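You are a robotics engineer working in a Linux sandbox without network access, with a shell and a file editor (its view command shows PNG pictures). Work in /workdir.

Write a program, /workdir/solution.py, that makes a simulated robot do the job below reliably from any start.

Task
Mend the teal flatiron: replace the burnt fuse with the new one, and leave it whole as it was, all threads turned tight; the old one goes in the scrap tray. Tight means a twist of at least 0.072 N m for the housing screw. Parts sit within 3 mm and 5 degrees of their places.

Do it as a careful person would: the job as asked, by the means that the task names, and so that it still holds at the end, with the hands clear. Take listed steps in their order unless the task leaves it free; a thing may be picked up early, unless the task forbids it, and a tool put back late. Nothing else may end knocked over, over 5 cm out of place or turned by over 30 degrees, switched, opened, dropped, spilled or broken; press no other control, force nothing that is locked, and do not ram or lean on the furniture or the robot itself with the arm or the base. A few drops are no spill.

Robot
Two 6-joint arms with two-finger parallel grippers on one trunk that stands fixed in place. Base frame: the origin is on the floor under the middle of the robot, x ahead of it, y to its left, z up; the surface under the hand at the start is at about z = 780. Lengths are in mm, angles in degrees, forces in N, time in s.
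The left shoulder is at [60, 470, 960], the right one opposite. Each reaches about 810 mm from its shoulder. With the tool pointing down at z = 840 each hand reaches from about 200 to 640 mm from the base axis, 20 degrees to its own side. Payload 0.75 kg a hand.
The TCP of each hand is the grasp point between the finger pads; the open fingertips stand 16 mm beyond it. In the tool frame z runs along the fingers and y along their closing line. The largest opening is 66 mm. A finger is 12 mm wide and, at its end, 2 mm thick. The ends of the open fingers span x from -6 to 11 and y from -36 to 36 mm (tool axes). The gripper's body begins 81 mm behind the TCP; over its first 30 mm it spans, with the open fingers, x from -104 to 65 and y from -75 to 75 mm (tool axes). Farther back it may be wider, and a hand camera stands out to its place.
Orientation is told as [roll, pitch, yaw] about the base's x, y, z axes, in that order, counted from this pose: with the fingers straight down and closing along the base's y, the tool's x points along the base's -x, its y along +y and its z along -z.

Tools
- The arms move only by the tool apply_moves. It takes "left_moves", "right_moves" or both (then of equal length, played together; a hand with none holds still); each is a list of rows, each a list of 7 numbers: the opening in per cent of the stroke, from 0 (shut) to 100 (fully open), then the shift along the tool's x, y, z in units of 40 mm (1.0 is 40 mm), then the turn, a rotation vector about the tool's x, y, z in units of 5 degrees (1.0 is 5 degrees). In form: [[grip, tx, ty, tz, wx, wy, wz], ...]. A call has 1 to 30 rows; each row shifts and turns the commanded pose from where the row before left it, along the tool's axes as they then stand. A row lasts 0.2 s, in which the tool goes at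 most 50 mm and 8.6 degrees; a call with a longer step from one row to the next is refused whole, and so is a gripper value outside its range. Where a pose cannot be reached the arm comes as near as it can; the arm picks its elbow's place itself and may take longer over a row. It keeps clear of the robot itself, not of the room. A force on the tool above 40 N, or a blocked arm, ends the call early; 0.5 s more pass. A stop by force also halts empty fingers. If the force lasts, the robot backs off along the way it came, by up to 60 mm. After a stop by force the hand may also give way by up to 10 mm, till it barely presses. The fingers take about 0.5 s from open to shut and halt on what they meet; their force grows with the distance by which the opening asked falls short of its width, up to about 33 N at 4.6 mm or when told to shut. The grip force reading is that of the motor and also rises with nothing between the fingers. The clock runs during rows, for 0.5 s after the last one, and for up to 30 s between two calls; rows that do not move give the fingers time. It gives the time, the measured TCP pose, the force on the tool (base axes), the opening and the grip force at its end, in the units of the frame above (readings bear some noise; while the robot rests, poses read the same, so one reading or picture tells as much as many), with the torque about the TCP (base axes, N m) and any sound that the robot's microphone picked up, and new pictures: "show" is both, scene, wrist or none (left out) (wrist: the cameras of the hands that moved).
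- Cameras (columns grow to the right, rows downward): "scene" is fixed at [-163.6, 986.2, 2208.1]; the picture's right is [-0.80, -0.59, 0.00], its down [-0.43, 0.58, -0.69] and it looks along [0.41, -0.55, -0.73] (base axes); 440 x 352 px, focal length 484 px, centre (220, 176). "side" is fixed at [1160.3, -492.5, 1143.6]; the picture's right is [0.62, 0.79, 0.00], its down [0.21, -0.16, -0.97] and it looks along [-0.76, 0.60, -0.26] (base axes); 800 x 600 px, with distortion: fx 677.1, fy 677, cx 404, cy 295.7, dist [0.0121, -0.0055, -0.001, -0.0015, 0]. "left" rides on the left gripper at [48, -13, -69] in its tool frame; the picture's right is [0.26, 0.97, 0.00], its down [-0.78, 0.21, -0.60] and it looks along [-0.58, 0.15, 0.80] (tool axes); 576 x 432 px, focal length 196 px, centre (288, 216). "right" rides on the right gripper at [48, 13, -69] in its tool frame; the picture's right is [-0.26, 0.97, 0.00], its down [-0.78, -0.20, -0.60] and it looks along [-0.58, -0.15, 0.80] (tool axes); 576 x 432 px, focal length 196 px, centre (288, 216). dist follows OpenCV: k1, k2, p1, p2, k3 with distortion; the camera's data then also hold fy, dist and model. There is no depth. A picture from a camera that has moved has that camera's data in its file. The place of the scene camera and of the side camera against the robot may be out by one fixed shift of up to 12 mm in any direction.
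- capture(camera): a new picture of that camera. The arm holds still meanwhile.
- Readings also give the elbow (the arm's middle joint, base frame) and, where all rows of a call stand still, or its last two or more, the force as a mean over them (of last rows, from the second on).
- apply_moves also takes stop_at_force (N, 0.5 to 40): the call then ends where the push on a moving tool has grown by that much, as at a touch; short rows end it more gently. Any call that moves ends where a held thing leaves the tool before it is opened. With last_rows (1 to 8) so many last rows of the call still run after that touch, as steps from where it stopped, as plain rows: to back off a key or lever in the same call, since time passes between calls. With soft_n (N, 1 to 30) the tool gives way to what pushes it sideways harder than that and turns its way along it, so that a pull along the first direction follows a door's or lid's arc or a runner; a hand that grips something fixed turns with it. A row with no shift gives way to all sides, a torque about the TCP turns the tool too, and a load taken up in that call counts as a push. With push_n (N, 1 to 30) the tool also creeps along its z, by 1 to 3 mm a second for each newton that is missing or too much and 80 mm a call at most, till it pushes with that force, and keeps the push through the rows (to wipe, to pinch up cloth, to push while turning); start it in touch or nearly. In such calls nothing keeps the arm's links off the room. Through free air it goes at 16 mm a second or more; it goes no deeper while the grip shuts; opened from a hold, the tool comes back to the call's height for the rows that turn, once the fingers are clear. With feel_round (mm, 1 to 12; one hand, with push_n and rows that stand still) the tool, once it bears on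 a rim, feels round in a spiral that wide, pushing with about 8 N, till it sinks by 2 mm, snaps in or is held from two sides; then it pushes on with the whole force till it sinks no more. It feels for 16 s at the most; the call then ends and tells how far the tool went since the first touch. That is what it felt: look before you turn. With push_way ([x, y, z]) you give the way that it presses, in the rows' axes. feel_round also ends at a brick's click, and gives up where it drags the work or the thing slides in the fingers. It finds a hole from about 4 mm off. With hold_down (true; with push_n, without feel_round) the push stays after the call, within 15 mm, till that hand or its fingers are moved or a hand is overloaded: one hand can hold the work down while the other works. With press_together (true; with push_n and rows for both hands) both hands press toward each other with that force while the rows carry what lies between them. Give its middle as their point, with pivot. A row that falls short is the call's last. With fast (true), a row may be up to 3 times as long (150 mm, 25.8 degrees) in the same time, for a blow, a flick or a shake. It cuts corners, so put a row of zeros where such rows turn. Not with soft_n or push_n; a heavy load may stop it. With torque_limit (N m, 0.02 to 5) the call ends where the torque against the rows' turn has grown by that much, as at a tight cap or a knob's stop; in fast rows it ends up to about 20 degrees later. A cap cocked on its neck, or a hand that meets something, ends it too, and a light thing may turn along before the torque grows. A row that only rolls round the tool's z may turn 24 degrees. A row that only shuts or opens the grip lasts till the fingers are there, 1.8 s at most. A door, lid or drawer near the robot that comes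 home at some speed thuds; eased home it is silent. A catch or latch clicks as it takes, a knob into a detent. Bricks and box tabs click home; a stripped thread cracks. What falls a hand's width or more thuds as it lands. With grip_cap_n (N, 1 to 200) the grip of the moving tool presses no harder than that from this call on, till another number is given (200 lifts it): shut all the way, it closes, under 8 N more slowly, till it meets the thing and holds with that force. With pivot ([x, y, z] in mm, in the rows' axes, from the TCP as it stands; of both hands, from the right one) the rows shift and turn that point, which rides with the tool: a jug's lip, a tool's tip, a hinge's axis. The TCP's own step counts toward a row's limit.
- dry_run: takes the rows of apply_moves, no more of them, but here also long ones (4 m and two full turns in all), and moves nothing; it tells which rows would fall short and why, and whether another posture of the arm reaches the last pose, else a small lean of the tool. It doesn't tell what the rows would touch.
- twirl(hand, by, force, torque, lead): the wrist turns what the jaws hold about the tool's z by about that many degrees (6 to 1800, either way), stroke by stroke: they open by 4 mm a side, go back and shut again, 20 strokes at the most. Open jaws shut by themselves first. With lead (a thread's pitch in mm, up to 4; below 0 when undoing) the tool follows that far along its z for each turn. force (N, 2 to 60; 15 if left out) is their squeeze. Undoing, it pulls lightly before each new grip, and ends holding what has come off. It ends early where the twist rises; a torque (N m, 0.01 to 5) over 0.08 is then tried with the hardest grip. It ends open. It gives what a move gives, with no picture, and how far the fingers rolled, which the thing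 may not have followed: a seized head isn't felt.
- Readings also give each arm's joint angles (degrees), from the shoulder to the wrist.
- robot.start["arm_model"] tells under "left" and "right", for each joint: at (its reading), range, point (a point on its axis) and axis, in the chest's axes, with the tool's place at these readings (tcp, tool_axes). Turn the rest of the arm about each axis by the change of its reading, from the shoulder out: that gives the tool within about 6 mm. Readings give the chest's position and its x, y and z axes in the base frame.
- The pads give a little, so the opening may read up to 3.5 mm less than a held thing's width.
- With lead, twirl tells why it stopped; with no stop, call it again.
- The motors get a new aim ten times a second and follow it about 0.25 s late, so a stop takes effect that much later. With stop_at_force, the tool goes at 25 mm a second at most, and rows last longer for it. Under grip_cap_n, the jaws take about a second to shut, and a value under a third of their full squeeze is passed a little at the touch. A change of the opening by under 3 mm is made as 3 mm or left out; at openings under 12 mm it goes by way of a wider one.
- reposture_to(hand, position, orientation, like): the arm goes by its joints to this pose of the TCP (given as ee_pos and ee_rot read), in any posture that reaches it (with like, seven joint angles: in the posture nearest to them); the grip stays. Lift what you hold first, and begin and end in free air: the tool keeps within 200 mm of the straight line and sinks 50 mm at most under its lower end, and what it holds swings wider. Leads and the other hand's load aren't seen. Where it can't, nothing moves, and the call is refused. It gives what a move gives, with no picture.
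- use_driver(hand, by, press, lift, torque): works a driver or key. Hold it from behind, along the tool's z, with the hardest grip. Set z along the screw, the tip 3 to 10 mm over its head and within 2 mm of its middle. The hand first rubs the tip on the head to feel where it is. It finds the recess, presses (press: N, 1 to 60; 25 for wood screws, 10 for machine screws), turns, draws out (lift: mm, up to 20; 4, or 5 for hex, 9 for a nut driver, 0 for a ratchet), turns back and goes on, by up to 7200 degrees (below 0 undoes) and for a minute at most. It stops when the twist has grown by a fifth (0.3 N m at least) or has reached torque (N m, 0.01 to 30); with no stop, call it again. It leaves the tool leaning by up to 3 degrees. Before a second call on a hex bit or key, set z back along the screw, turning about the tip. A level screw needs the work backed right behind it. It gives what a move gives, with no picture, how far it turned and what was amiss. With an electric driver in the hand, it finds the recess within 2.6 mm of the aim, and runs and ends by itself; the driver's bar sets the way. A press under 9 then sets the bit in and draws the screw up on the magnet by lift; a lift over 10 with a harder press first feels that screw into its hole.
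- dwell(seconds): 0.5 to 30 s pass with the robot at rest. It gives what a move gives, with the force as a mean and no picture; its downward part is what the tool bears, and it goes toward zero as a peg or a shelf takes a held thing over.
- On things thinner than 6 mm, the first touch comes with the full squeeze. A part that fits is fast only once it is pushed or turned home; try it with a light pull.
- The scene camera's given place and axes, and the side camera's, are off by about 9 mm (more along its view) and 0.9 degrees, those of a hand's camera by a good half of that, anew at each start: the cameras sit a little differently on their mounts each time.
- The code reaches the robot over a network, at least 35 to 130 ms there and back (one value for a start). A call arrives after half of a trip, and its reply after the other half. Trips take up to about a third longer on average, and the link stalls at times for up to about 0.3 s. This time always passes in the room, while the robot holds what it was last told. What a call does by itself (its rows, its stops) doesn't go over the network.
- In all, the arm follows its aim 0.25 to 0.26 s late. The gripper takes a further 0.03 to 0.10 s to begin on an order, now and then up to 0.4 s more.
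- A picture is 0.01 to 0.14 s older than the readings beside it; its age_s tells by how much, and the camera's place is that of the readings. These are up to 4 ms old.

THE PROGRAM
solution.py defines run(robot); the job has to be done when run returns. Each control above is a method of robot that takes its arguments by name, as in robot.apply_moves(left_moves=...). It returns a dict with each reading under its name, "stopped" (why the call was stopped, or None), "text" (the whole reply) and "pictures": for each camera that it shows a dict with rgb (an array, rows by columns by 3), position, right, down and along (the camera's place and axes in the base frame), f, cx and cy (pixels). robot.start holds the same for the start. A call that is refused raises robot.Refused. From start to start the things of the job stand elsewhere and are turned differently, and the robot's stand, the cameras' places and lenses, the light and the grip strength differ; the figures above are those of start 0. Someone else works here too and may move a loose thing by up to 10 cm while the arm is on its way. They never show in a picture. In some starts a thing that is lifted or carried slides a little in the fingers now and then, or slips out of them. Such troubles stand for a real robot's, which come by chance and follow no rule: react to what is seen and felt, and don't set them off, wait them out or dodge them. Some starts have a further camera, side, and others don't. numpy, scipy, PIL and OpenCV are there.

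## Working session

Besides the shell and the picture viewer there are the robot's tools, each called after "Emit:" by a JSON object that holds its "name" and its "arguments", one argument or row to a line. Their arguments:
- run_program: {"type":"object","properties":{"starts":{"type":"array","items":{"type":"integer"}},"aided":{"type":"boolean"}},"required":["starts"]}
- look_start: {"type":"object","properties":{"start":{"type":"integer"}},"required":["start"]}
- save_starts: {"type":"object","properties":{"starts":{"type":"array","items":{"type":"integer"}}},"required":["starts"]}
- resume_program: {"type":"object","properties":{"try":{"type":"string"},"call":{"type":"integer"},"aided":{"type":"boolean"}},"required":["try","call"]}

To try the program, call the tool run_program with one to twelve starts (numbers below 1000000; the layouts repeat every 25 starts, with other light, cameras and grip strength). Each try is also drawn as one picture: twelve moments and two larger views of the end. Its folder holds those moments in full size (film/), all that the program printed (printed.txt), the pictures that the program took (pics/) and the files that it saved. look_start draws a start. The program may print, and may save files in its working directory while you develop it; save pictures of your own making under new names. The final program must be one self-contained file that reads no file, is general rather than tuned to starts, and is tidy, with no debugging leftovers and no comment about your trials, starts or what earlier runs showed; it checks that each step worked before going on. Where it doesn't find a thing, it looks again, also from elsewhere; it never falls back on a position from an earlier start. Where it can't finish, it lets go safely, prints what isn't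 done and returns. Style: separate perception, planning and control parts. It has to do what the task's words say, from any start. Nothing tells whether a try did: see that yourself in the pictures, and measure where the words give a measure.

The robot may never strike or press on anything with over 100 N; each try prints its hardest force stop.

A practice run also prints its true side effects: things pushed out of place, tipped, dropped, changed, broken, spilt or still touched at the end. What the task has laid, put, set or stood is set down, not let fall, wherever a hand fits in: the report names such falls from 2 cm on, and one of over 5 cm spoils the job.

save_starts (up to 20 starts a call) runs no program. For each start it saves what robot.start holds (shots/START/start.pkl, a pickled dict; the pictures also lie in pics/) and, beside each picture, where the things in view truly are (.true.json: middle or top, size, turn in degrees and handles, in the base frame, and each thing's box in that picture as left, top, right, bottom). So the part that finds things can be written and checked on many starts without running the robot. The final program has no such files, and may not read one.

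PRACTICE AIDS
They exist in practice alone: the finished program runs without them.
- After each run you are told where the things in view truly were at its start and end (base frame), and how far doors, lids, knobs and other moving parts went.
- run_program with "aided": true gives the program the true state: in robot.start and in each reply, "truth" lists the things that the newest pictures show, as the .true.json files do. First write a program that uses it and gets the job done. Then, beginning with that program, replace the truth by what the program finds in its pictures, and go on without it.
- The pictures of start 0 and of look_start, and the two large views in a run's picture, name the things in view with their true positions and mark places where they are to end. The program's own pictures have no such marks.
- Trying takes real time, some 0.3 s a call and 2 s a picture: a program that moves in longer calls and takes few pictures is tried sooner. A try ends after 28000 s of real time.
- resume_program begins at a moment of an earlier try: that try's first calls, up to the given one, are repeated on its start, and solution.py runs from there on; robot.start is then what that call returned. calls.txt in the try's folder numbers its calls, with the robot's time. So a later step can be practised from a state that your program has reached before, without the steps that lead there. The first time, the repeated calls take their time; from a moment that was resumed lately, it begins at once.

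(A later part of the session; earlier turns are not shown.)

View /workdir/v/a.png

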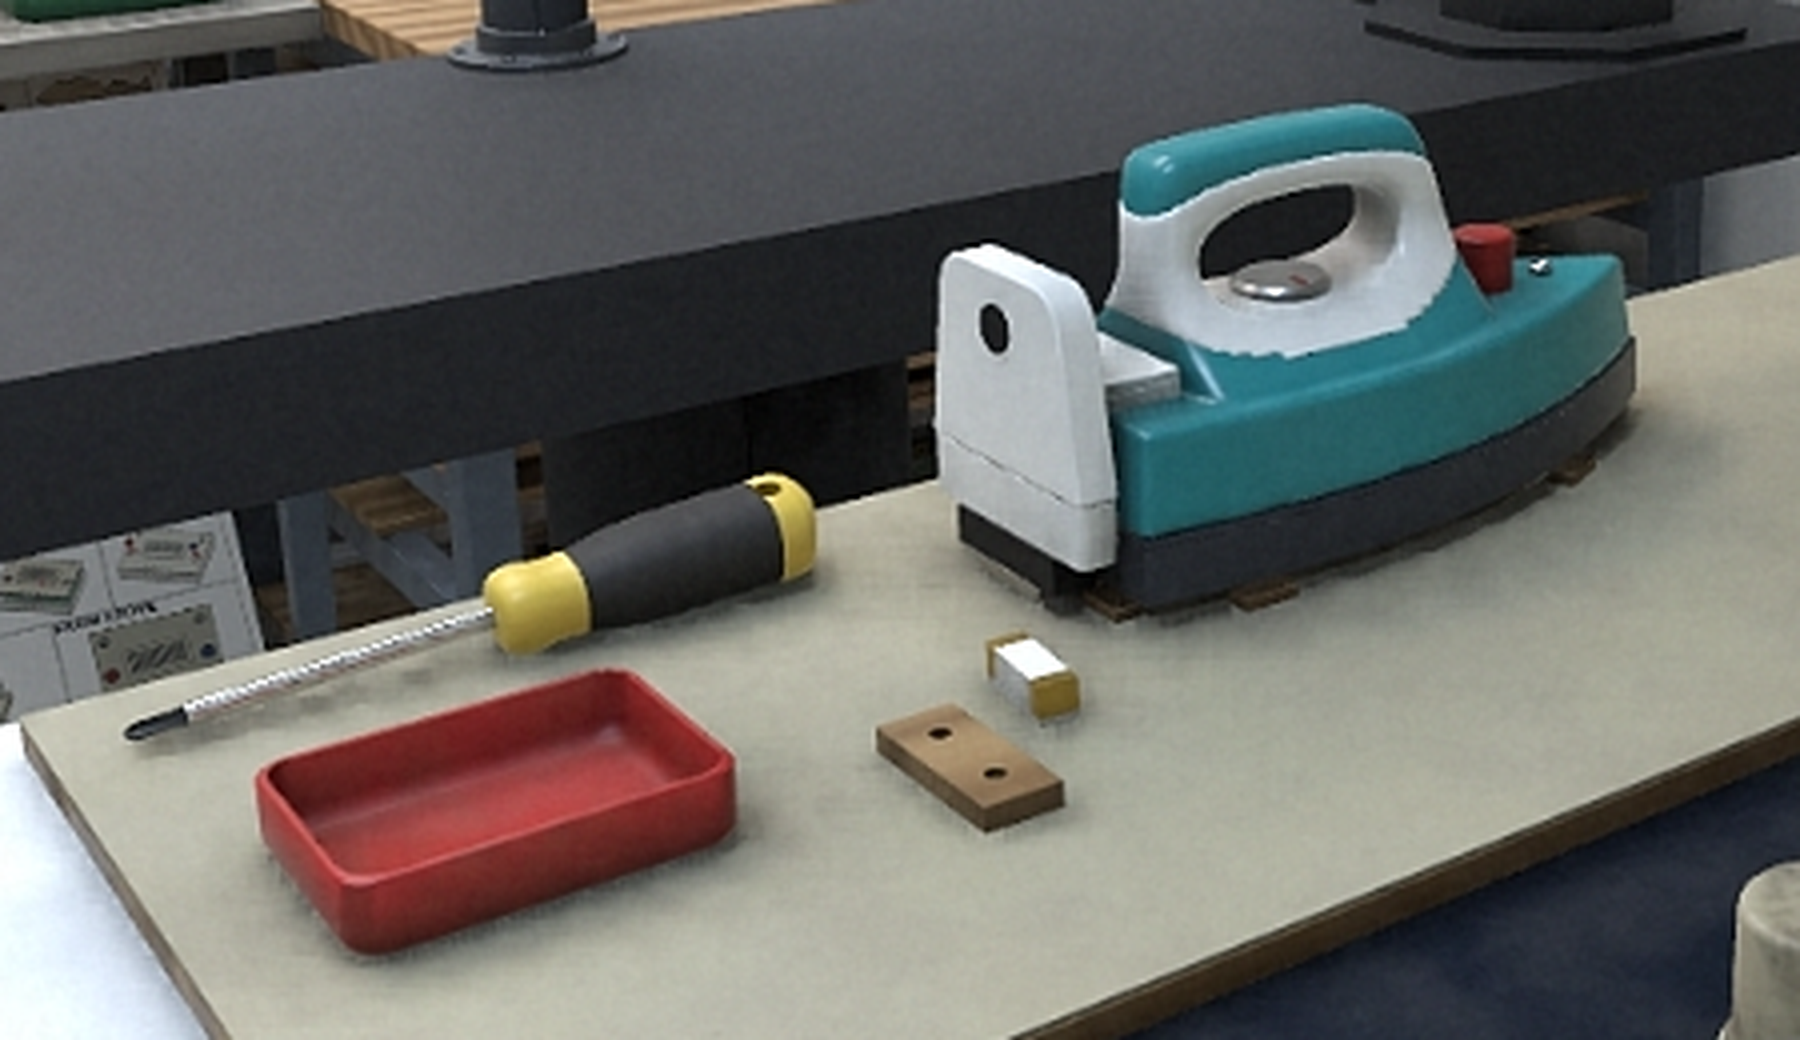

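View /workdir/v/b.png

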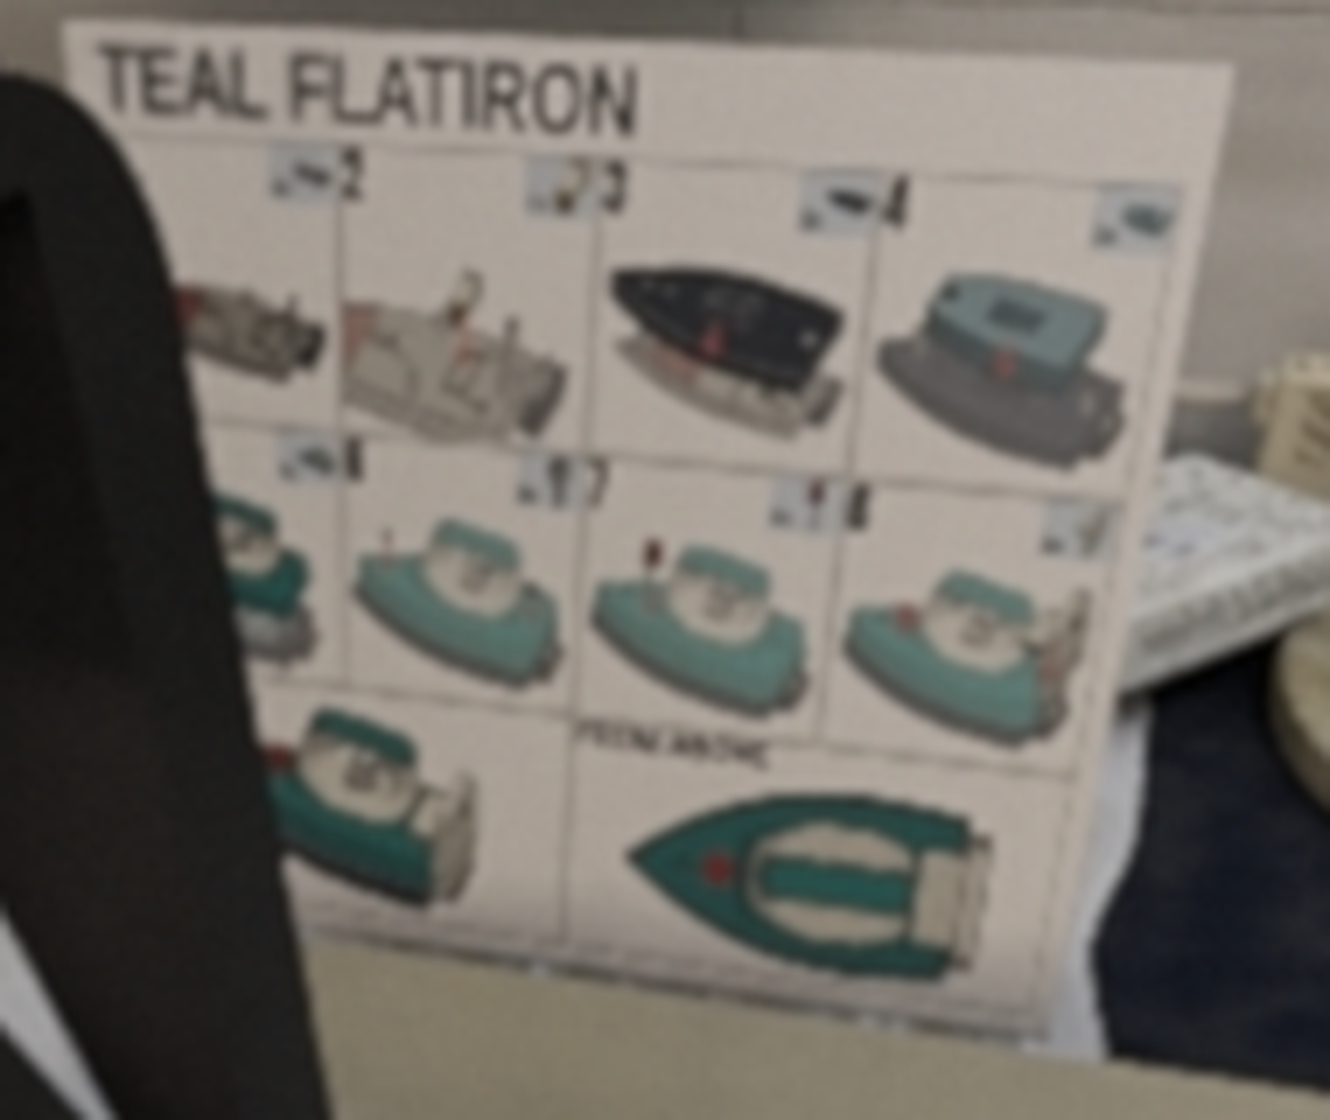

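```bash
cd /workdir; mkdir -p dev; cat > dev/xlib.py <<'EOF'
import numpy as np, pickle, json
from scipy.spatial.transform import Rotation as Rot
DOWN = np.diag([-1., 1., -1.])
def R_rpy(rpy): return Rot.from_euler('xyz', rpy, degrees=True).as_matrix() @ DOWN
def rpy_R(R): return Rot.from_matrix(R @ DOWN).as_euler('xyz', degrees=True)
np.set_printoptions(precision=1, suppress=True, linewidth=200)
LOG=[]
class Arm:
    def __init__(s, robot, side):
        s.r=robot; s.side=side; s.last=robot.start
        s.p=np.array(robot.start[side+'_ee_pos'],float); s.R=R_rpy(robot.start[side+'_ee_rot'])
        s.grip=min(100.,robot.start[side+'_finger_gap']/0.66)
    def meas(s): return np.array(s.last[s.side+'_ee_pos'],float), R_rpy(s.last[s.side+'_ee_rot'])
    def rows(s,p,R,step=30.,turn=6.,grip=None):
        g=s.grip if grip is None else grip
        rv=Rot.from_matrix(s.R.T@R).as_rotvec()
        n=int(max(1,np.ceil(np.linalg.norm(p-s.p)/step),np.ceil(np.degrees(np.linalg.norm(rv))/turn)))
        out=[];Rc=s.R
        for i in range(n):
            d=Rc.T@(p-s.p)/n
            out.append([float(g)]+list(map(float,d/40))+list(map(float,np.degrees(rv)/n/5)))
            Rc=Rc@Rot.from_rotvec(rv/n).as_matrix()
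        s.p=np.array(p,float); s.R=R; s.grip=g
        return out
    def send(s,rows,tag='',**kw):
        while rows:
            s.last=s.r.apply_moves(**{s.side+'_moves':rows[:30]},**kw); rows=rows[30:]
            if s.last['stopped']: break
        s.report(tag); return s.last
    def report(s,tag=''):
        L=s.last;p,R=s.meas()
        print(tag,s.side,'t',L['time_s'],'pos',p,'err',p-s.p,'rerr',np.degrees(Rot.from_matrix(R@s.R.T).as_rotvec()),'F',L[s.side+'_force'],'T',L[s.side+'_ft_torque'],'gap',L[s.side+'_finger_gap'],L[s.side+'_finger_force'],'stop',L['stopped'], L.get('sound',''))
    def go(s,p,rpy=None,tag='',step=30.,turn=6.,grip=None,**kw):
        R=s.R if rpy is None else (rpy if np.shape(rpy)==(3,3) else R_rpy(rpy))
        return s.send(s.rows(np.array(p,float),R,step,turn,grip),tag,**kw)
    def rel(s,d,**kw): return s.go(s.p+np.array(d,float),None,**kw)
    def setgrip(s,g,n=3,tag='',**kw):
        s.grip=g
        return s.send([[float(g),0,0,0,0,0,0]]*n,tag,**kw)
    def shot(s,name,cam=None):
        cam=cam or s.side
        o=s.r.capture(camera=cam)
        d={k:v for k,v in o.items() if k not in('pictures',)}
        d['pic']=o['pictures'][cam] if 'pictures' in o else o
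        d['reading']={k:v for k,v in s.last.items() if k!='pictures'}
        pickle.dump(d,open(name+'.pkl','wb'))
        from PIL import Image
        Image.fromarray(d['pic']['rgb']).save(name+'.png')
        return o
def truth(o,name):
    for t in o.get('truth',[]) if isinstance(o.get('truth',[]),list) else o['truth'].get('things',[]):
        if t['name']==name: return t
EOF
cat > dev/e1.py <<'EOF'
def run(robot):
    print(robot.start.keys()); print(robot.start['truth'])
    print([a for a in dir(robot) if not a.startswith('_')])
    L=Arm(robot,'left'); R=Arm(robot,'right')
    L.setgrip(100,2,'zero'); L.setgrip(100,2,'zero')
    print(L.last['text']); print(L.last.keys())
    L.go([420,250,1040],[0,0,0],'a')
    L.setgrip(100,2,'zero')
    L.go([520,180,1000],[0,-20,0],'b')
    o=L.shot('leaf1'); print(o.keys()); print(o['text'])
    L.go([520,330,1000],[0,-20,0],'c')
    L.shot('leaf2')
    L.go([560,330,1020],[0,-20,0],'c')
    L.shot('leaf3')
    L.go([560,180,1020],[0,-20,0],'c')
    L.shot('leaf4')
    L.go([400,100,1000],[0,0,0],'d')
    L.go([355,64,930],[0,0,0],'e')
    L.shot('nose1')
    L.go([355,64,905],[0,0,0],'e')
    L.shot('nose2')
    L.rel([0,0,100])
    L.go([300,300,1050],[0,0,0],'e')
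    R.go([350,-134,1000],[0,0,0],'f')
    R.shot('heel1')
    R.go([350,-160,940],[0,0,0],'f')
    R.shot('heel2')
    R.go([350,-160,960],[0,0,80],'f')
    R.shot('heel3')
    R.rel([0,0,80])
EOF
cat dev/xlib.py dev/e1.py > solution.py
```

```text
(no output)
```

Emit:
{"name": "run_program", "arguments": {
  "starts": [2],
  "aided": true
}}

```text
start 2: the program ran to its end; ended at 29 s after 26 calls; force stops 0; side effects: none; picture: runs/003_start2/film.png
truly, at the start (base frame, mm): black skirt middle [355.0, -17.0, 818.0], turned 90.0 degrees; teal housing middle [354.0, -18.0, 874.0], turned 90.0 degrees; new fuse middle [453.0, -34.0, 800.0], turned 80.0 degrees; housing screw middle [355.0, 64.0, 850.0], turned 90.0 degrees; red steam needle middle [355.0, 37.0, 841.0], turned 90.0 degrees; white heel rest middle [354.0, -134.0, 856.0], turned 90.0 degrees; scrap top [379.0, -319.0, 797.0], turned 92.0 degrees; grey soleplate middle [355.0, -32.0, 822.0], turned 90.0 degrees; iron job board middle [415.0, -30.0, 791.0], turned -90.0 degrees; cross screwdriver middle [300.0, -300.0, 808.0], turned -90.0 degrees; scrap tray middle [379.0, -319.0, 804.0], turned 92.0 degrees; iron leaflet middle [695.0, 250.0, 913.0], turned -90.0 degrees
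truly, at the end (base frame, mm): black skirt middle [355.0, -17.0, 818.0], turned 90.0 degrees; teal housing middle [354.0, -18.0, 874.0], turned 90.0 degrees; new fuse middle [453.0, -34.0, 800.0], turned 80.0 degrees; housing screw middle [355.0, 64.0, 850.0], turned 90.0 degrees; red steam needle middle [355.0, 37.0, 841.0], turned 90.0 degrees; white heel rest middle [354.0, -134.0, 856.0], turned 90.0 degrees; scrap top [379.0, -319.0, 797.0], turned 92.0 degrees; grey soleplate middle [355.0, -32.0, 822.0], turned 90.0 degrees; cross screwdriver middle [300.0, -300.0, 808.0], turned -90.0 degrees; scrap tray middle [379.0, -319.0, 804.0], turned 92.0 degrees; iron job board middle [415.0, -30.0, 791.0], turned -90.0 degrees; iron leaflet middle [695.0, 250.0, 913.0], turned -90.0 degrees; plastic cup middle [580.0, 570.0, 830.0], turned -90.0 degrees
truly, parts that move: large fibre router front antenna turns from 4 (shut) to 95 (open) degrees: 4.4 at the start, 4.4 to 4.4 on the way, 4.4 at the end
right_ft_torque', 'right_finger_gap', 'right_finger_force', 'right_joint angles', 'right_elbow', "left joints allow a turn about the tool's z of", 'chest position', 'chest axes', 'truth', 'pictures'])
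a left t 4.2 pos [ 422.2  247.1 1030.7] err [ 2.2 -2.9 -9.3] rerr [0.3 0.9 0.1] F [4.3, -3.2, 1.6] T [0.01, 0.03, 0.0] gap 66.0 0.0 stop None 
zero left t 5.2 pos [ 421.3  247.8 1030.8] err [ 1.3 -2.2 -9.2] rerr [0.2 1.  0.1] F [5.2, -4.4, 1.9] T [0.11, 0.08, -0.01] gap 66.0 0.0 stop None 
b left t 6.8 pos [ 516.1  182.6 1003.3] err [-3.9  2.6  3.3] rerr [-0.5  0.7  0.1] F [-3.8, 2.9, -1.2] T [0.07, 0.11, 0.03] gap 66.0 0.1 stop None 
dict_keys(['stopped', 'text', 'taken', 'truth', 'pictures'])
taken
c left t 8.6 pos [519.7 327.4 987.7] err [ -0.3  -2.6 -12.3] rerr [-0.2  1.7  0.2] F [4.9, -2.2, 0.2] T [0.03, 0.11, -0.02] gap 66.0 0.0 stop None 
c left t 10.0 pos [ 555.3  330.2 1021.3] err [-4.7  0.2  1.3] rerr [-0.8  0.1  0.1] F [-4.4, 0.9, -1.0] T [-0.02, -0.11, -0.01] gap 66.0 0.0 stop None 
c left t 11.8 pos [ 560.7  180.4 1022.3] err [0.7 0.4 2.3] rerr [-0.8  0.3  0. ] F [-6.8, 2.7, -3.7] T [-0.08, -0.03, -0.02] gap 66.0 0.1 stop None 
d left t 13.9 pos [404.7  98.7 989.2] err [  4.7  -1.3 -10.8] rerr [0.6 0.4 0.1] F [4.1, -5.8, 0.7] T [-0.04, -0.15, -0.02] gap 66.0 0.0 stop None 
e left t 15.3 pos [356.   65.6 925. ] err [ 1.   1.6 -5. ] rerr [ 0.4  0.4 -0. ] F [2.7, -2.9, 0.9] T [0.1, 0.08, 0.02] gap 66.0 0.1 stop None 
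e left t 16.4 pos [356.8  64.2 911.7] err [1.8 0.2 6.7] rerr [-0.6 -0.4 -0. ] F [1.3, -1.5, 1.5] T [0.11, 0.11, 0.03] gap 66.0 0.0 stop None 
 left t 18.0 pos [356.2  64.7 987.4] err [  1.2   0.7 -17.6] rerr [ 1.3  1.  -0. ] F [1.1, -0.2, -2.6] T [-0.08, -0.04, -0.01] gap 66.0 0.0 stop None 
e left t 20.4 pos [ 303.3  297.5 1046.4] err [ 3.3 -2.5 -3.6] rerr [-0.4  0.1  0.1] F [3.2, -2.2, 1.2] T [-0.04, -0.13, 0.01] gap 66.0 0.1 stop None 
f right t 22.2 pos [ 348.8 -137.2 1000.9] err [-1.2 -3.2  0.9] rerr [-0.4  0.3  0.1] F [-2.1, -4.0, -1.3] T [-0.09, 0.09, -0.01] gap 66.0 0.1 stop None 
f right t 23.7 pos [ 348.5 -158.7  933.9] err [-1.5  1.3 -6.1] rerr [-1.   0.9  0. ] F [2.9, 3.5, 0.2] T [-0.02, 0.09, 0.01] gap 66.0 0.1 stop None 
f right t 27.5 pos [ 349.5 -161.2  946. ] err [ -0.5  -1.2 -14. ] rerr [-1.4  1.1 -0.4] F [0.8, 0.7, -2.9] T [0.03, -0.07, 0.03] gap 66.0 0.0 stop None 
 right t 29.0 pos [ 350.2 -159.9 1025.5] err [  0.2   0.1 -14.5] rerr [-1.4  1.1 -0.2] F [0.1, -0.8, -2.6] T [0.02, -0.08, -0.04] gap 66.0 0.1 stop None
```

```bash
cd /workdir; ls runs/003_start2 runs/003_start2/*/; head -c 3500 runs/003_start2/printed.txt; cat runs/003_start2/calls.txt | head -8 | cut -c1-200
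```

```text
runs/003_start2:
calls.txt
film
film.png
heel1.pkl
heel1.png
heel2.pkl
heel2.png
heel3.pkl
heel3.png
leaf1.pkl
leaf1.png
leaf2.pkl
leaf2.png
leaf3.pkl
leaf3.png
leaf4.pkl
leaf4.png
nose1.pkl
nose1.png
nose2.pkl
nose2.png
pics
printed.txt
solution.py

runs/003_start2/film/:
00_0s.png
01_5s.png
02_5s.png
03_12s.png
04_12s.png
05_18s.png
06_18s.png
07_24s.png
08_24s.png
09_29s.png
10_29s.png
11_29s.png

runs/003_start2/pics/:
000_left.json
000_left.png
000_right.json
000_right.png
000_scene.json
000_scene.png
000_side.json
000_side.png
007_left.json
007_left.png
009_left.json
009_left.png
011_left.json
011_left.png
014_left.json
014_left.png
017_left.json
017_left.png
019_left.json
019_left.png
024_right.json
024_right.png
027_right.json
027_right.png
029_right.json
029_right.png
dict_keys(['stopped', 'text', 'time_s', 'left_ee_pos', 'left_ee_rot', 'left_force', 'left_ft_torque', 'left_finger_gap', 'left_finger_force', 'left_joint angles', 'left_elbow', 'right_ee_pos', 'right_ee_rot', 'right_force', 'right_ft_torque', 'right_finger_gap', 'right_finger_force', 'right_joint angles', 'right_elbow', 'chest position', 'chest axes', 'truth', 'pictures', 'arm_model'])
[{'name': 'black skirt', 'centre': [355.0, -17.0, 818.0], 'size': [249.0, 122.0, 35.0], 'yaw': 90.0, 'tilt': 0, 'foot_top_z': [800.0, 836.0]}, {'name': 'teal housing', 'centre': [354.0, -18.0, 874.0], 'size': [247.0, 119.0, 105.0], 'yaw': 90.0, 'tilt': 0, 'foot_top_z': [821.0, 927.0]}, {'name': 'new fuse', 'centre': [453.0, -34.0, 800.0], 'size': [12.0, 36.0, 13.0], 'yaw': 80.0, 'tilt': 0, 'foot_top_z': [794.0, 807.0]}, {'name': 'housing screw', 'centre': [355.0, 64.0, 850.0], 'size': [9.0, 9.0, 15.0], 'yaw': 90.0, 'tilt': 0, 'foot_top_z': [843.0, 858.0]}, {'name': 'red steam needle', 'centre': [355.0, 37.0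, 841.0], 'size': [22.0, 22.0, 66.0], 'yaw': 90.0, 'tilt': 0, 'foot_top_z': [808.0, 875.0]}, {'name': 'white heel rest', 'centre': [354.0, -134.0, 856.0], 'size': [47.0, 90.0, 85.0], 'yaw': 90.0, 'tilt': 0, 'foot_top_z': [813.0, 898.0]}, {'name': 'scrap', 'top': [379.0, -319.0, 797.0], 'size': [94.0, 74.0], 'yaw': 92.0}, {'name': 'grey soleplate', 'centre': [355.0, -32.0, 822.0], 'size': [253.0, 106.0, 58.0], 'yaw': 90.0, 'tilt': 0, 'foot_top_z': [792.0, 851.0]}, {'name': 'iron job board', 'centre': [415.0, -30.0, 791.0], 'size': [780.0, 320.0, 20.0], 'yaw': -90.0, 'tilt': 0, 'foot_top_z': [780.0, 803.0]}, {'name': 'cross screwdriver', 'centre': [300.0, -300.0, 808.0], 'size': [204.0, 34.0, 31.0], 'yaw': -90.0, 'tilt': 1, 'foot_top_z': [792.0, 823.0], 'handles': [[300.0, -244.0, 807.0]]}, {'name': 'scrap tray', 'centre': [379.0, -319.0, 804.0], 'size': [100.0, 80.0, 22.0], 'yaw': 92.0, 'tilt': 0, 'foot_top_z': [793.0, 815.0]}, {'name': 'iron leaflet', 'centre': [695.0, 250.0, 913.0], 'size': [420.0, 193.0, 265.0], 'yaw': -90.0, 'tilt': 0, 'foot_top_z': [780.0, 1045.0]}]
['Refused', 'start']
zero left t 1.0 pos [ 350.    55.4 1005.9] err [ 0.1  0.2 -0.1] rerr [-0.  -0.1  0. ] F [2.1, -2.3, 1.6] T [0.06, 0.09, -0.02] gap 66.0 0.1 stop None 
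zero left t 2.0 pos [ 350.    55.4 1005.8] err [ 0.1  0.2 -0.2] rerr [-0.  -0.1  0. ] F [2.7, -3.0, 0.6] T [0.1, 0.07, -0.02] gap 66.0 0.1 stop None 
time_s: 2.0
left_ee_pos: [350.0, 55.4, 1005.8]
left_ee_rot: [0.7, 0.3, -0.1]
left_force: [2.7, -3.0, 0.6]
left_mean force: [1.98, -2.53, 1.34]
left_ft_torque: [0.1, 0.07, -0.02]
left_finger_gap: 66.0
left_finger_force: 0.1
left_joint angles: [55.1, 32.0, 0.0, 53.7, -0.1, 95.2, 54.9]
left_elbow: [179.9, 297.9, 1183.0]
right_ee_pos: [316.6, -273.3, 1087.3]
right_ee_rot: [-0.2, 0.3, 0.1]
right_force: [0.0, 1.1, 0.8]
right_mean force: [0.53, 0.02, 0.68]
right_ft_torque: [-0.01, 0.07, -0.01]
right_finger_gap: 66.0
right_finger_force: 0.1
right_joint angles: [37.4, -6.5, 0.0, 92.2, 0.0, 94.6, 37.3]
right_elbow: [80.0, -455.1, 1265.1]
left joints allow a turn about the tool's z of: [230.0, -120.0]
chest position: [0.1, -0.1, 960.0]
chest axes: [[1.0, 0.0, 0.0], [0.0, 1.0, 0.0], [0.0, 0.0, 1.0]]
dict_keys(['stopped', 'text', 'time_s', 'left_ee_pos', 'left_ee_rot', 'left_force', 'left_mean force', 'left_ft_torque', 'left_finger_gap', 'left_finger_force', 'left_joint angles', 'left_elbow', 'right_ee_pos', 'right_ee_rot', 'right_force', 'right_mean force', 'right_ft_torque', 'right_1 1.0 s apply_moves
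2 2.0 s apply_moves
3 4.2 s apply_moves
4 5.2 s apply_moves
5 6.8 s apply_moves
6 6.9 s capture
7 8.6 s apply_moves
8 8.7 s capture
```

```bash
cd /workdir; cat > dev/mont.py <<'EOF'
#!/usr/bin/env python3
"""mont.py out scale cols [rot] [crop=l,t,r,b] files..."""
import sys
from PIL import Image, ImageDraw
out,scale,cols=sys.argv[1],float(sys.argv[2]),int(sys.argv[3]); a=sys.argv[4:]
rot=False;crop=None;gam=1
while a[0]=='rot' or a[0].startswith('crop=') or a[0].startswith('gam='):
    if a[0]=='rot': rot=True
    elif a[0].startswith('gam='): gam=float(a[0][4:])
    else: crop=tuple(map(int,a[0][5:].split(',')))
    a=a[1:]
ims=[]
for f in a:
    im=Image.open(f).convert('RGB')
    if crop: im=im.crop(crop)
    if rot: im=im.rotate(180)
    if gam!=1: im=im.point(lambda v:255*(v/255)**gam)
    im=im.resize((int(im.width*scale),int(im.height*scale)),Image.LANCZOS)
    ImageDraw.Draw(im).text((3,3),'/'.join(f.split('/')[-2:])[:-4],fill=(255,255,0))
    ims.append(im)
w=max(i.width for i in ims);h=max(i.height for i in ims)
M=Image.new('RGB',(w*cols,h*((len(ims)+cols-1)//cols)))
for k,i in enumerate(ims): M.paste(i,(w*(k%cols),h*(k//cols)))
M.save(out)
EOF
chmod +x dev/mont.py; r=runs/003_start2; dev/mont.py v/a.png 1.6 2 rot $r/leaf[1-4].png; dev/mont.py v/b.png 1.5 2 $r/nose[12].png $r/heel[23].png
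```

```text
(no output)
```

View /workdir/v/a.png

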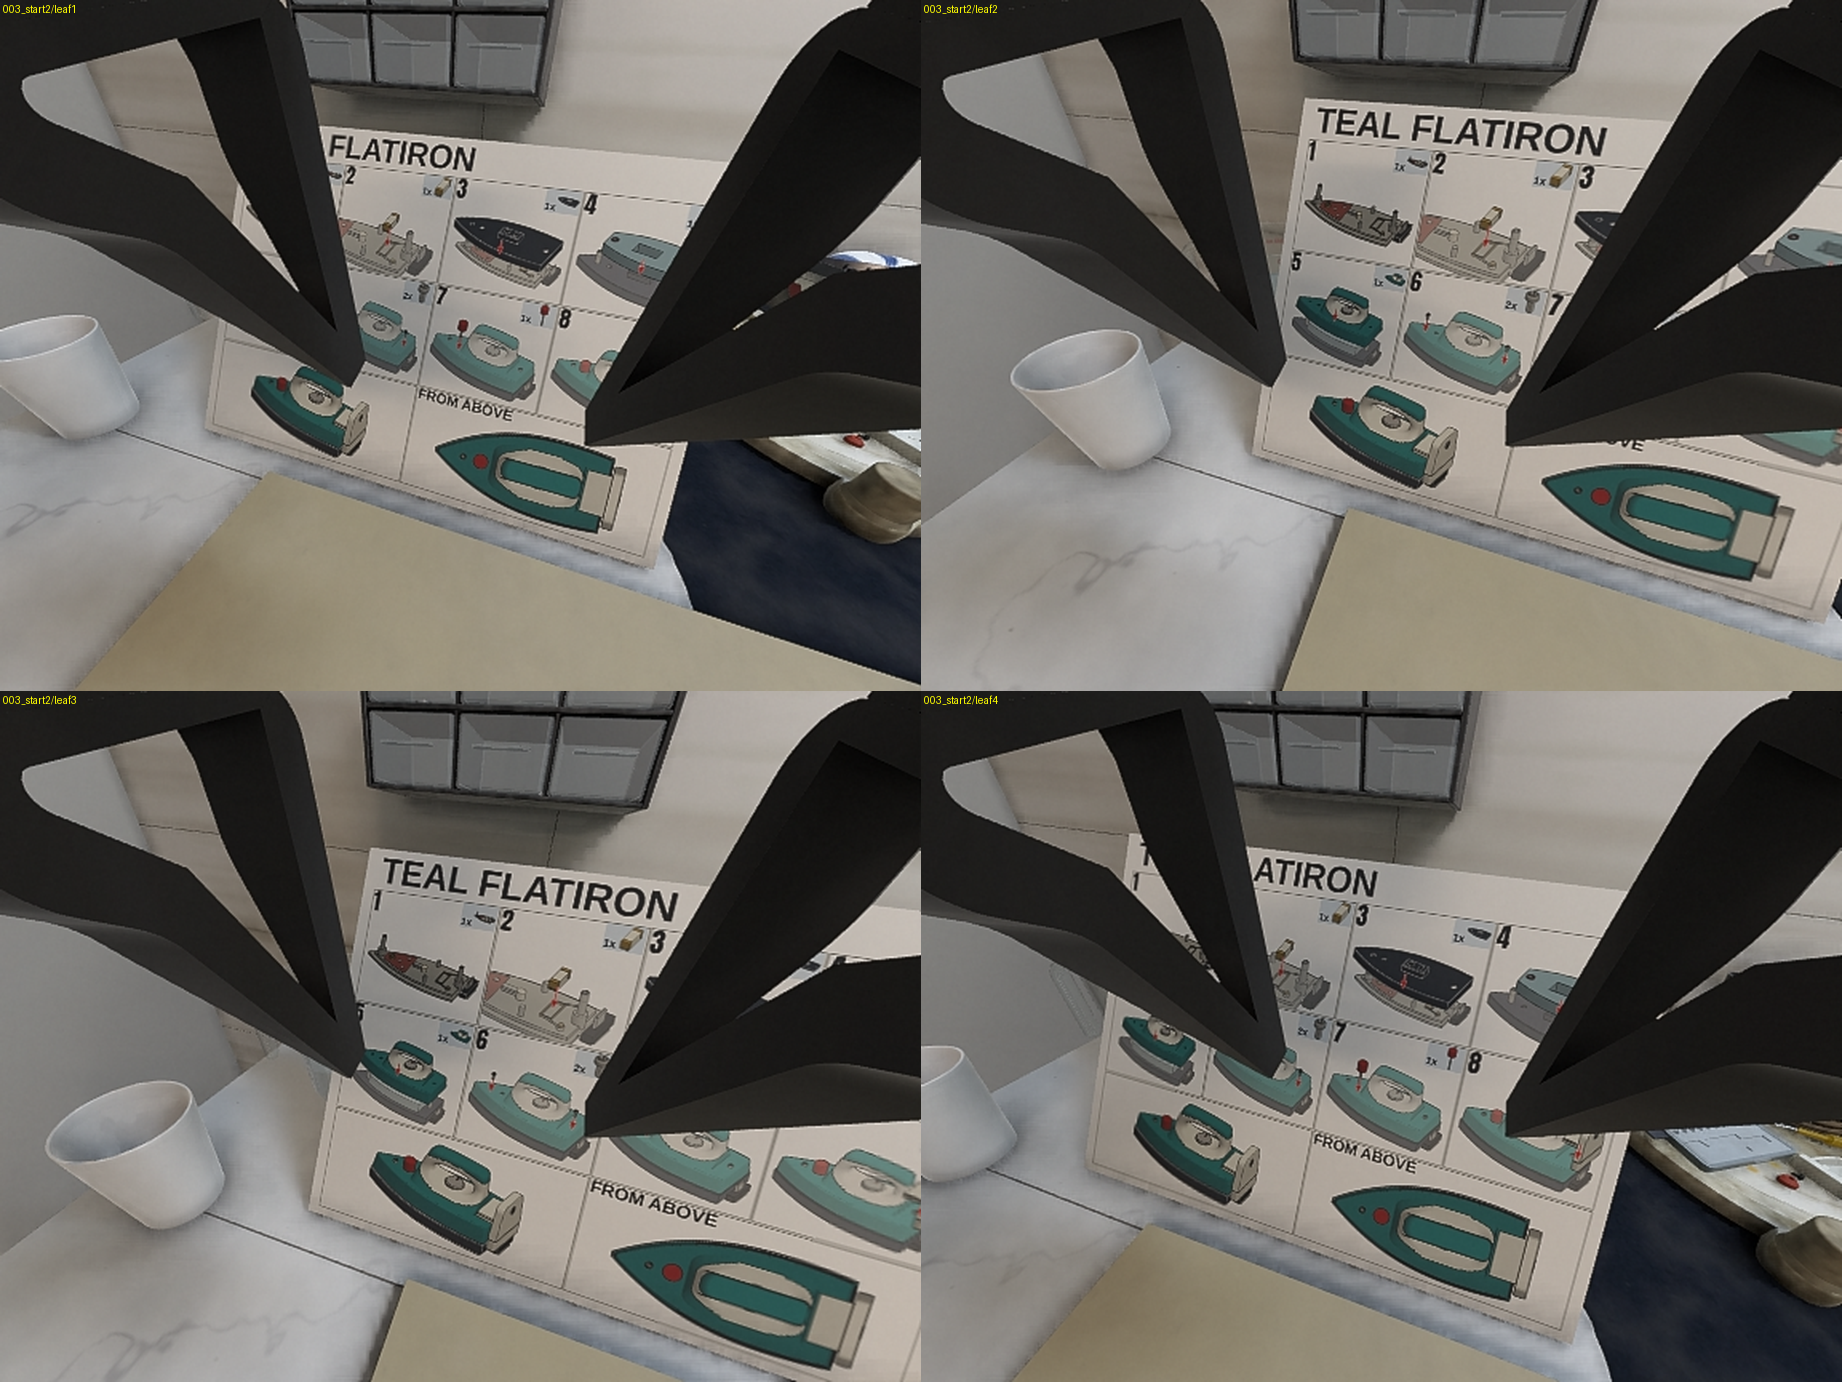

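View /workdir/v/b.png

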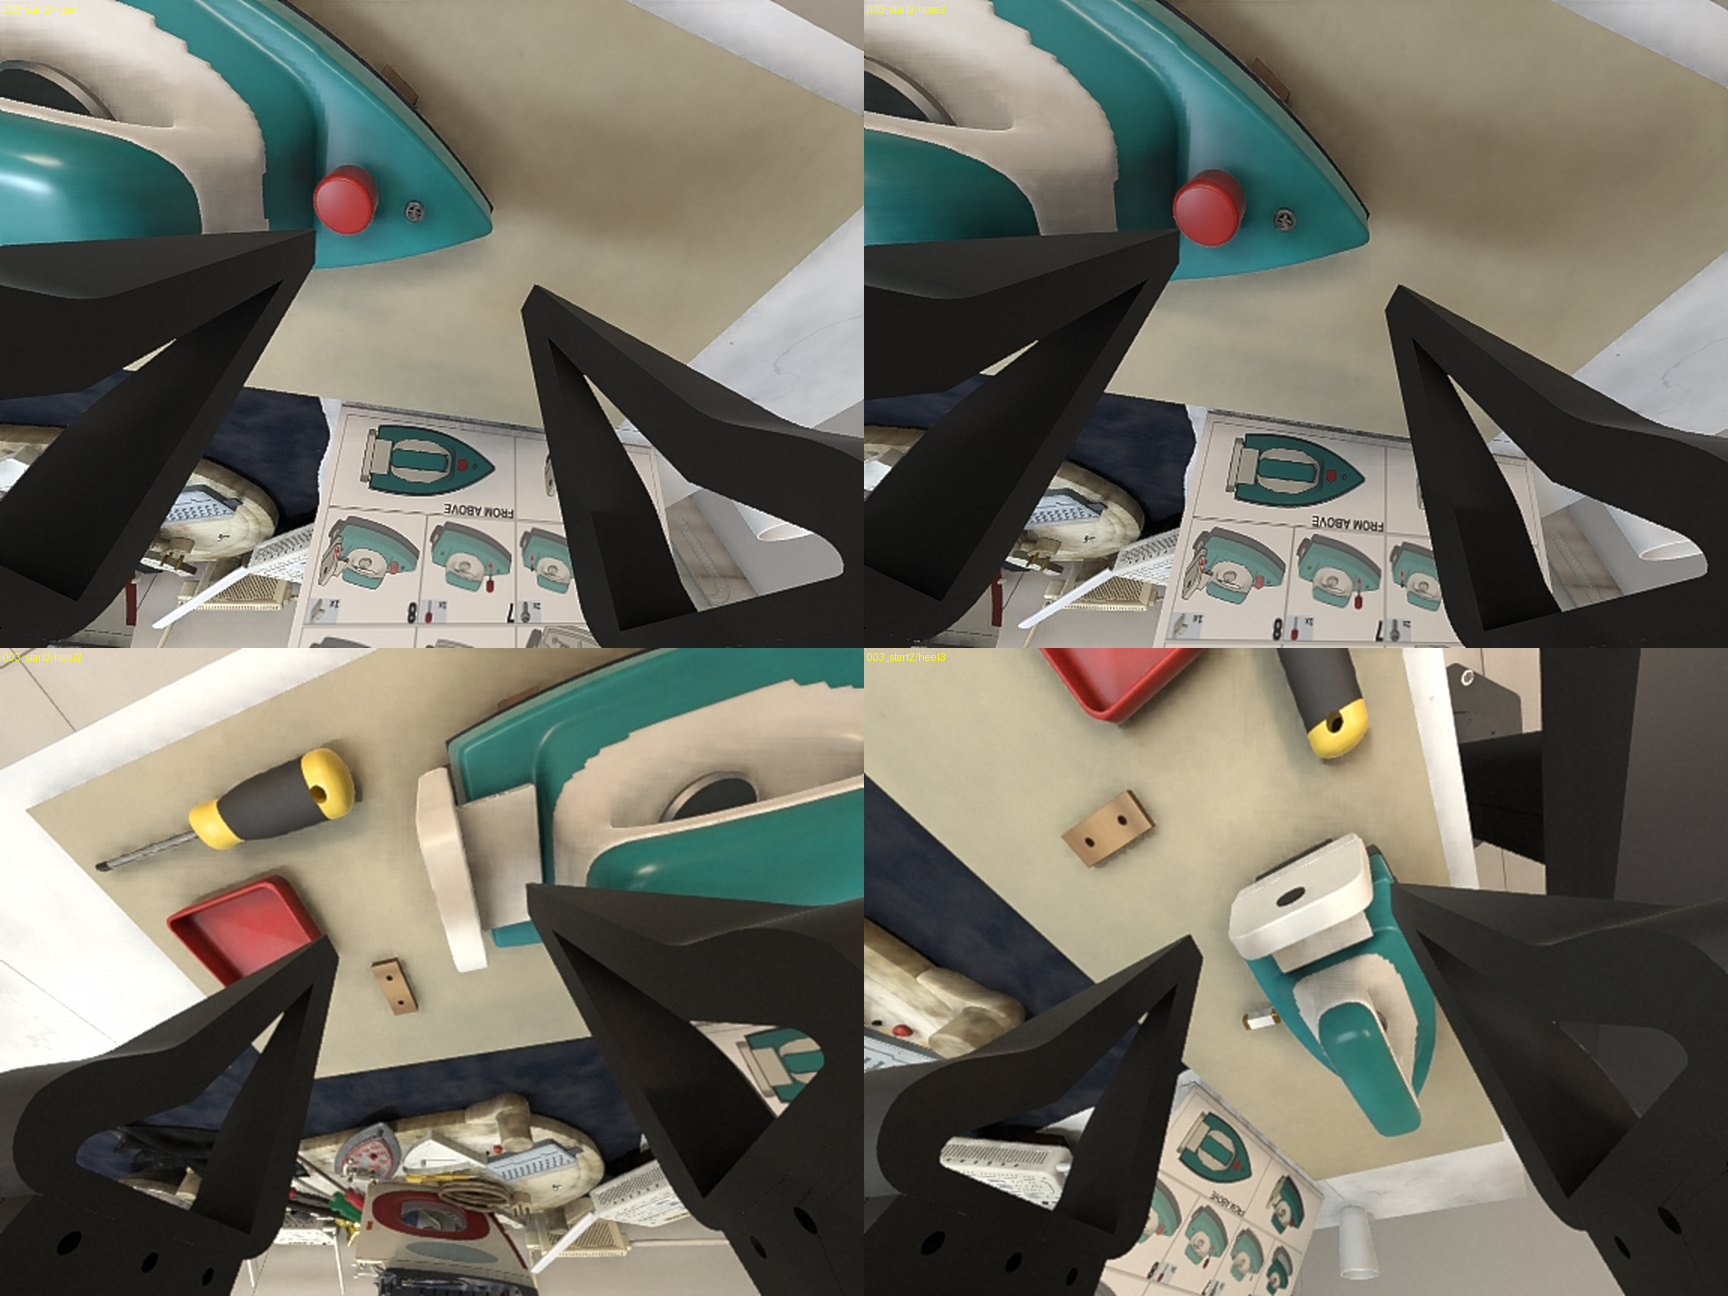

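```bash
cd /workdir; cat > dev/e2.py <<'EOF'
def run(robot):
    log=[]
    for side,sg in (('right',-1),('left',1)):
        A=Arm(robot,side)
        A.report=lambda tag='',A=A: log.append((A.side,tag,A.p.copy(),A.R.copy(),{k:v for k,v in A.last.items() if k not in('pictures','truth','text')}))
        A.setgrip(100,1,'zero')
        A.go([400,sg*100,1000],[0,0,0],'a')
        for ax,st,n in ((2,3,8),(0,2,5),(1,2,5)):
            for s in (1,-1,-1,1):
                for k in range(n if side=='right' else n//2):
                    d=np.zeros(3); d[ax]=s*st*(1 if side=='right' else 2)
                    A.rel(d,tag='stair%d'%ax)
        rng=np.random.default_rng(1)
        for k in range(25):
            A.go([rng.uniform(280,600),sg*rng.uniform(-50,300),rng.uniform(990,1050)],[rng.uniform(-10,10),rng.uniform(-10,10),rng.uniform(-60,60)],'rnd') if side=='left' else A.go([rng.uniform(280,600),sg*rng.uniform(100,350),rng.uniform(970,1050)],[rng.uniform(-10,10),rng.uniform(-10,10),rng.uniform(-60,60)],'rnd')
            if k%5==0: A.setgrip(100,2,'zero')
        A.go([300,sg*350,1050],[0,0,0],'park')
    pickle.dump((robot.start['arm_model'],log),open('log.pkl','wb'))
EOF
cat dev/xlib.py dev/e2.py > solution.py
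```

```text
(no output)
```

Emit:
{"name": "run_program", "arguments": {
  "starts": [22,17]
}}

```text
start 22: the program ran to its end; ended at 221 s after 170 calls; force stops 0; side effects: none; picture: runs/004_start22/film.png
truly, at the start (base frame, mm): black skirt middle [505.0, 183.0, 818.0], turned 90.0 degrees; teal housing middle [504.0, 182.0, 874.0], turned 90.0 degrees; new fuse middle [413.0, 108.0, 799.0], turned -14.0 degrees; housing screw middle [505.0, 264.0, 850.0], turned 90.0 degrees; red steam needle middle [505.0, 237.0, 841.0], turned 90.0 degrees; white heel rest middle [505.0, 66.0, 856.0], turned 90.0 degrees; scrap top [565.0, -140.0, 797.0], turned -90.0 degrees; cross screwdriver middle [450.0, -100.0, 808.0], turned -90.0 degrees; scrap tray middle [565.0, -140.0, 804.0], turned -90.0 degrees; grey soleplate middle [505.0, 168.0, 822.0], turned 90.0 degrees; iron job board middle [565.0, 170.0, 791.0], turned -90.0 degrees
truly, at the end (base frame, mm): black skirt middle [505.0, 183.0, 818.0], turned 90.0 degrees; teal housing middle [504.0, 182.0, 874.0], turned 90.0 degrees; new fuse middle [413.0, 108.0, 799.0], turned -14.0 degrees; housing screw middle [505.0, 264.0, 850.0], turned 90.0 degrees; red steam needle middle [505.0, 237.0, 841.0], turned 90.0 degrees; white heel rest middle [505.0, 66.0, 856.0], turned 90.0 degrees; scrap top [565.0, -140.0, 797.0], turned -90.0 degrees; cross screwdriver middle [450.0, -100.0, 808.0], turned -90.0 degrees

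start 17: the program ran to its end; ended at 214 s after 170 calls; force stops 0; side effects: none; picture: runs/004_start17/film.png
truly, at the start (base frame, mm): black skirt middle [455.0, 133.0, 818.0], turned 90.0 degrees; teal housing middle [454.0, 132.0, 874.0], turned 90.0 degrees; new fuse middle [441.0, -44.0, 799.0], turned -170.0 degrees; housing screw middle [455.0, 214.0, 850.0], turned 90.0 degrees; red steam needle middle [455.0, 187.0, 841.0], turned 90.0 degrees; white heel rest middle [455.0, 16.0, 856.0], turned 90.0 degrees; scrap top [538.0, -161.0, 798.0], turned -31.0 degrees; grey soleplate middle [455.0, 118.0, 822.0], turned 90.0 degrees; iron job board middle [515.0, 120.0, 791.0], turned -90.0 degrees; cross screwdriver middle [400.0, -150.0, 808.0], turned -90.0 degrees; scrap tray middle [538.0, -161.0, 805.0], turned -31.0 degrees
truly, at the end (base frame, mm): black skirt middle [455.0, 133.0, 818.0], turned 90.0 degrees; teal housing middle [454.0, 132.0, 874.0], turned 90.0 degrees; new fuse middle [441.0, -44.0, 799.0], turned -170.0 degrees; housing screw middle [455.0, 214.0, 850.0], turned 90.0 degrees; red steam needle middle [455.0, 187.0, 841.0], turned 90.0 degrees; white heel rest middle [455.0, 16.0, 856.0], turned 90.0 degrees; scrap top [538.0, -161.0, 798.0], turned -31.0 degrees; cross screwdriver middle [400.0, -150.0, 808.0], turned -90.0 degrees; plastic cup middle [680.0, 720.0, 830.0], turned -90.0 degrees; scrap tray middle [538.0, -161.0, 805.0], turned -31.0 degrees
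truly, parts that move: steel terminal screw turns from 0 (shut) to 1080 (open) degrees: -0 at the start, -0 to -0 on the way, -0 at the end; skirt's neutral contact slides from 0 (shut) to 2 (open) mm: -0 at the start, -0 to -0 on the way, -0 at the end; brass terminal screw turns from 0 (shut) to 1080 (open) degrees: 360 at the start, 360 to 360 on the way, 360 at the end; large fibre router front antenna turns from 4 (shut) to 95 (open) degrees: 4.4 at the start, 4.4 to 4.4 on the way, 4.4 at the end
```

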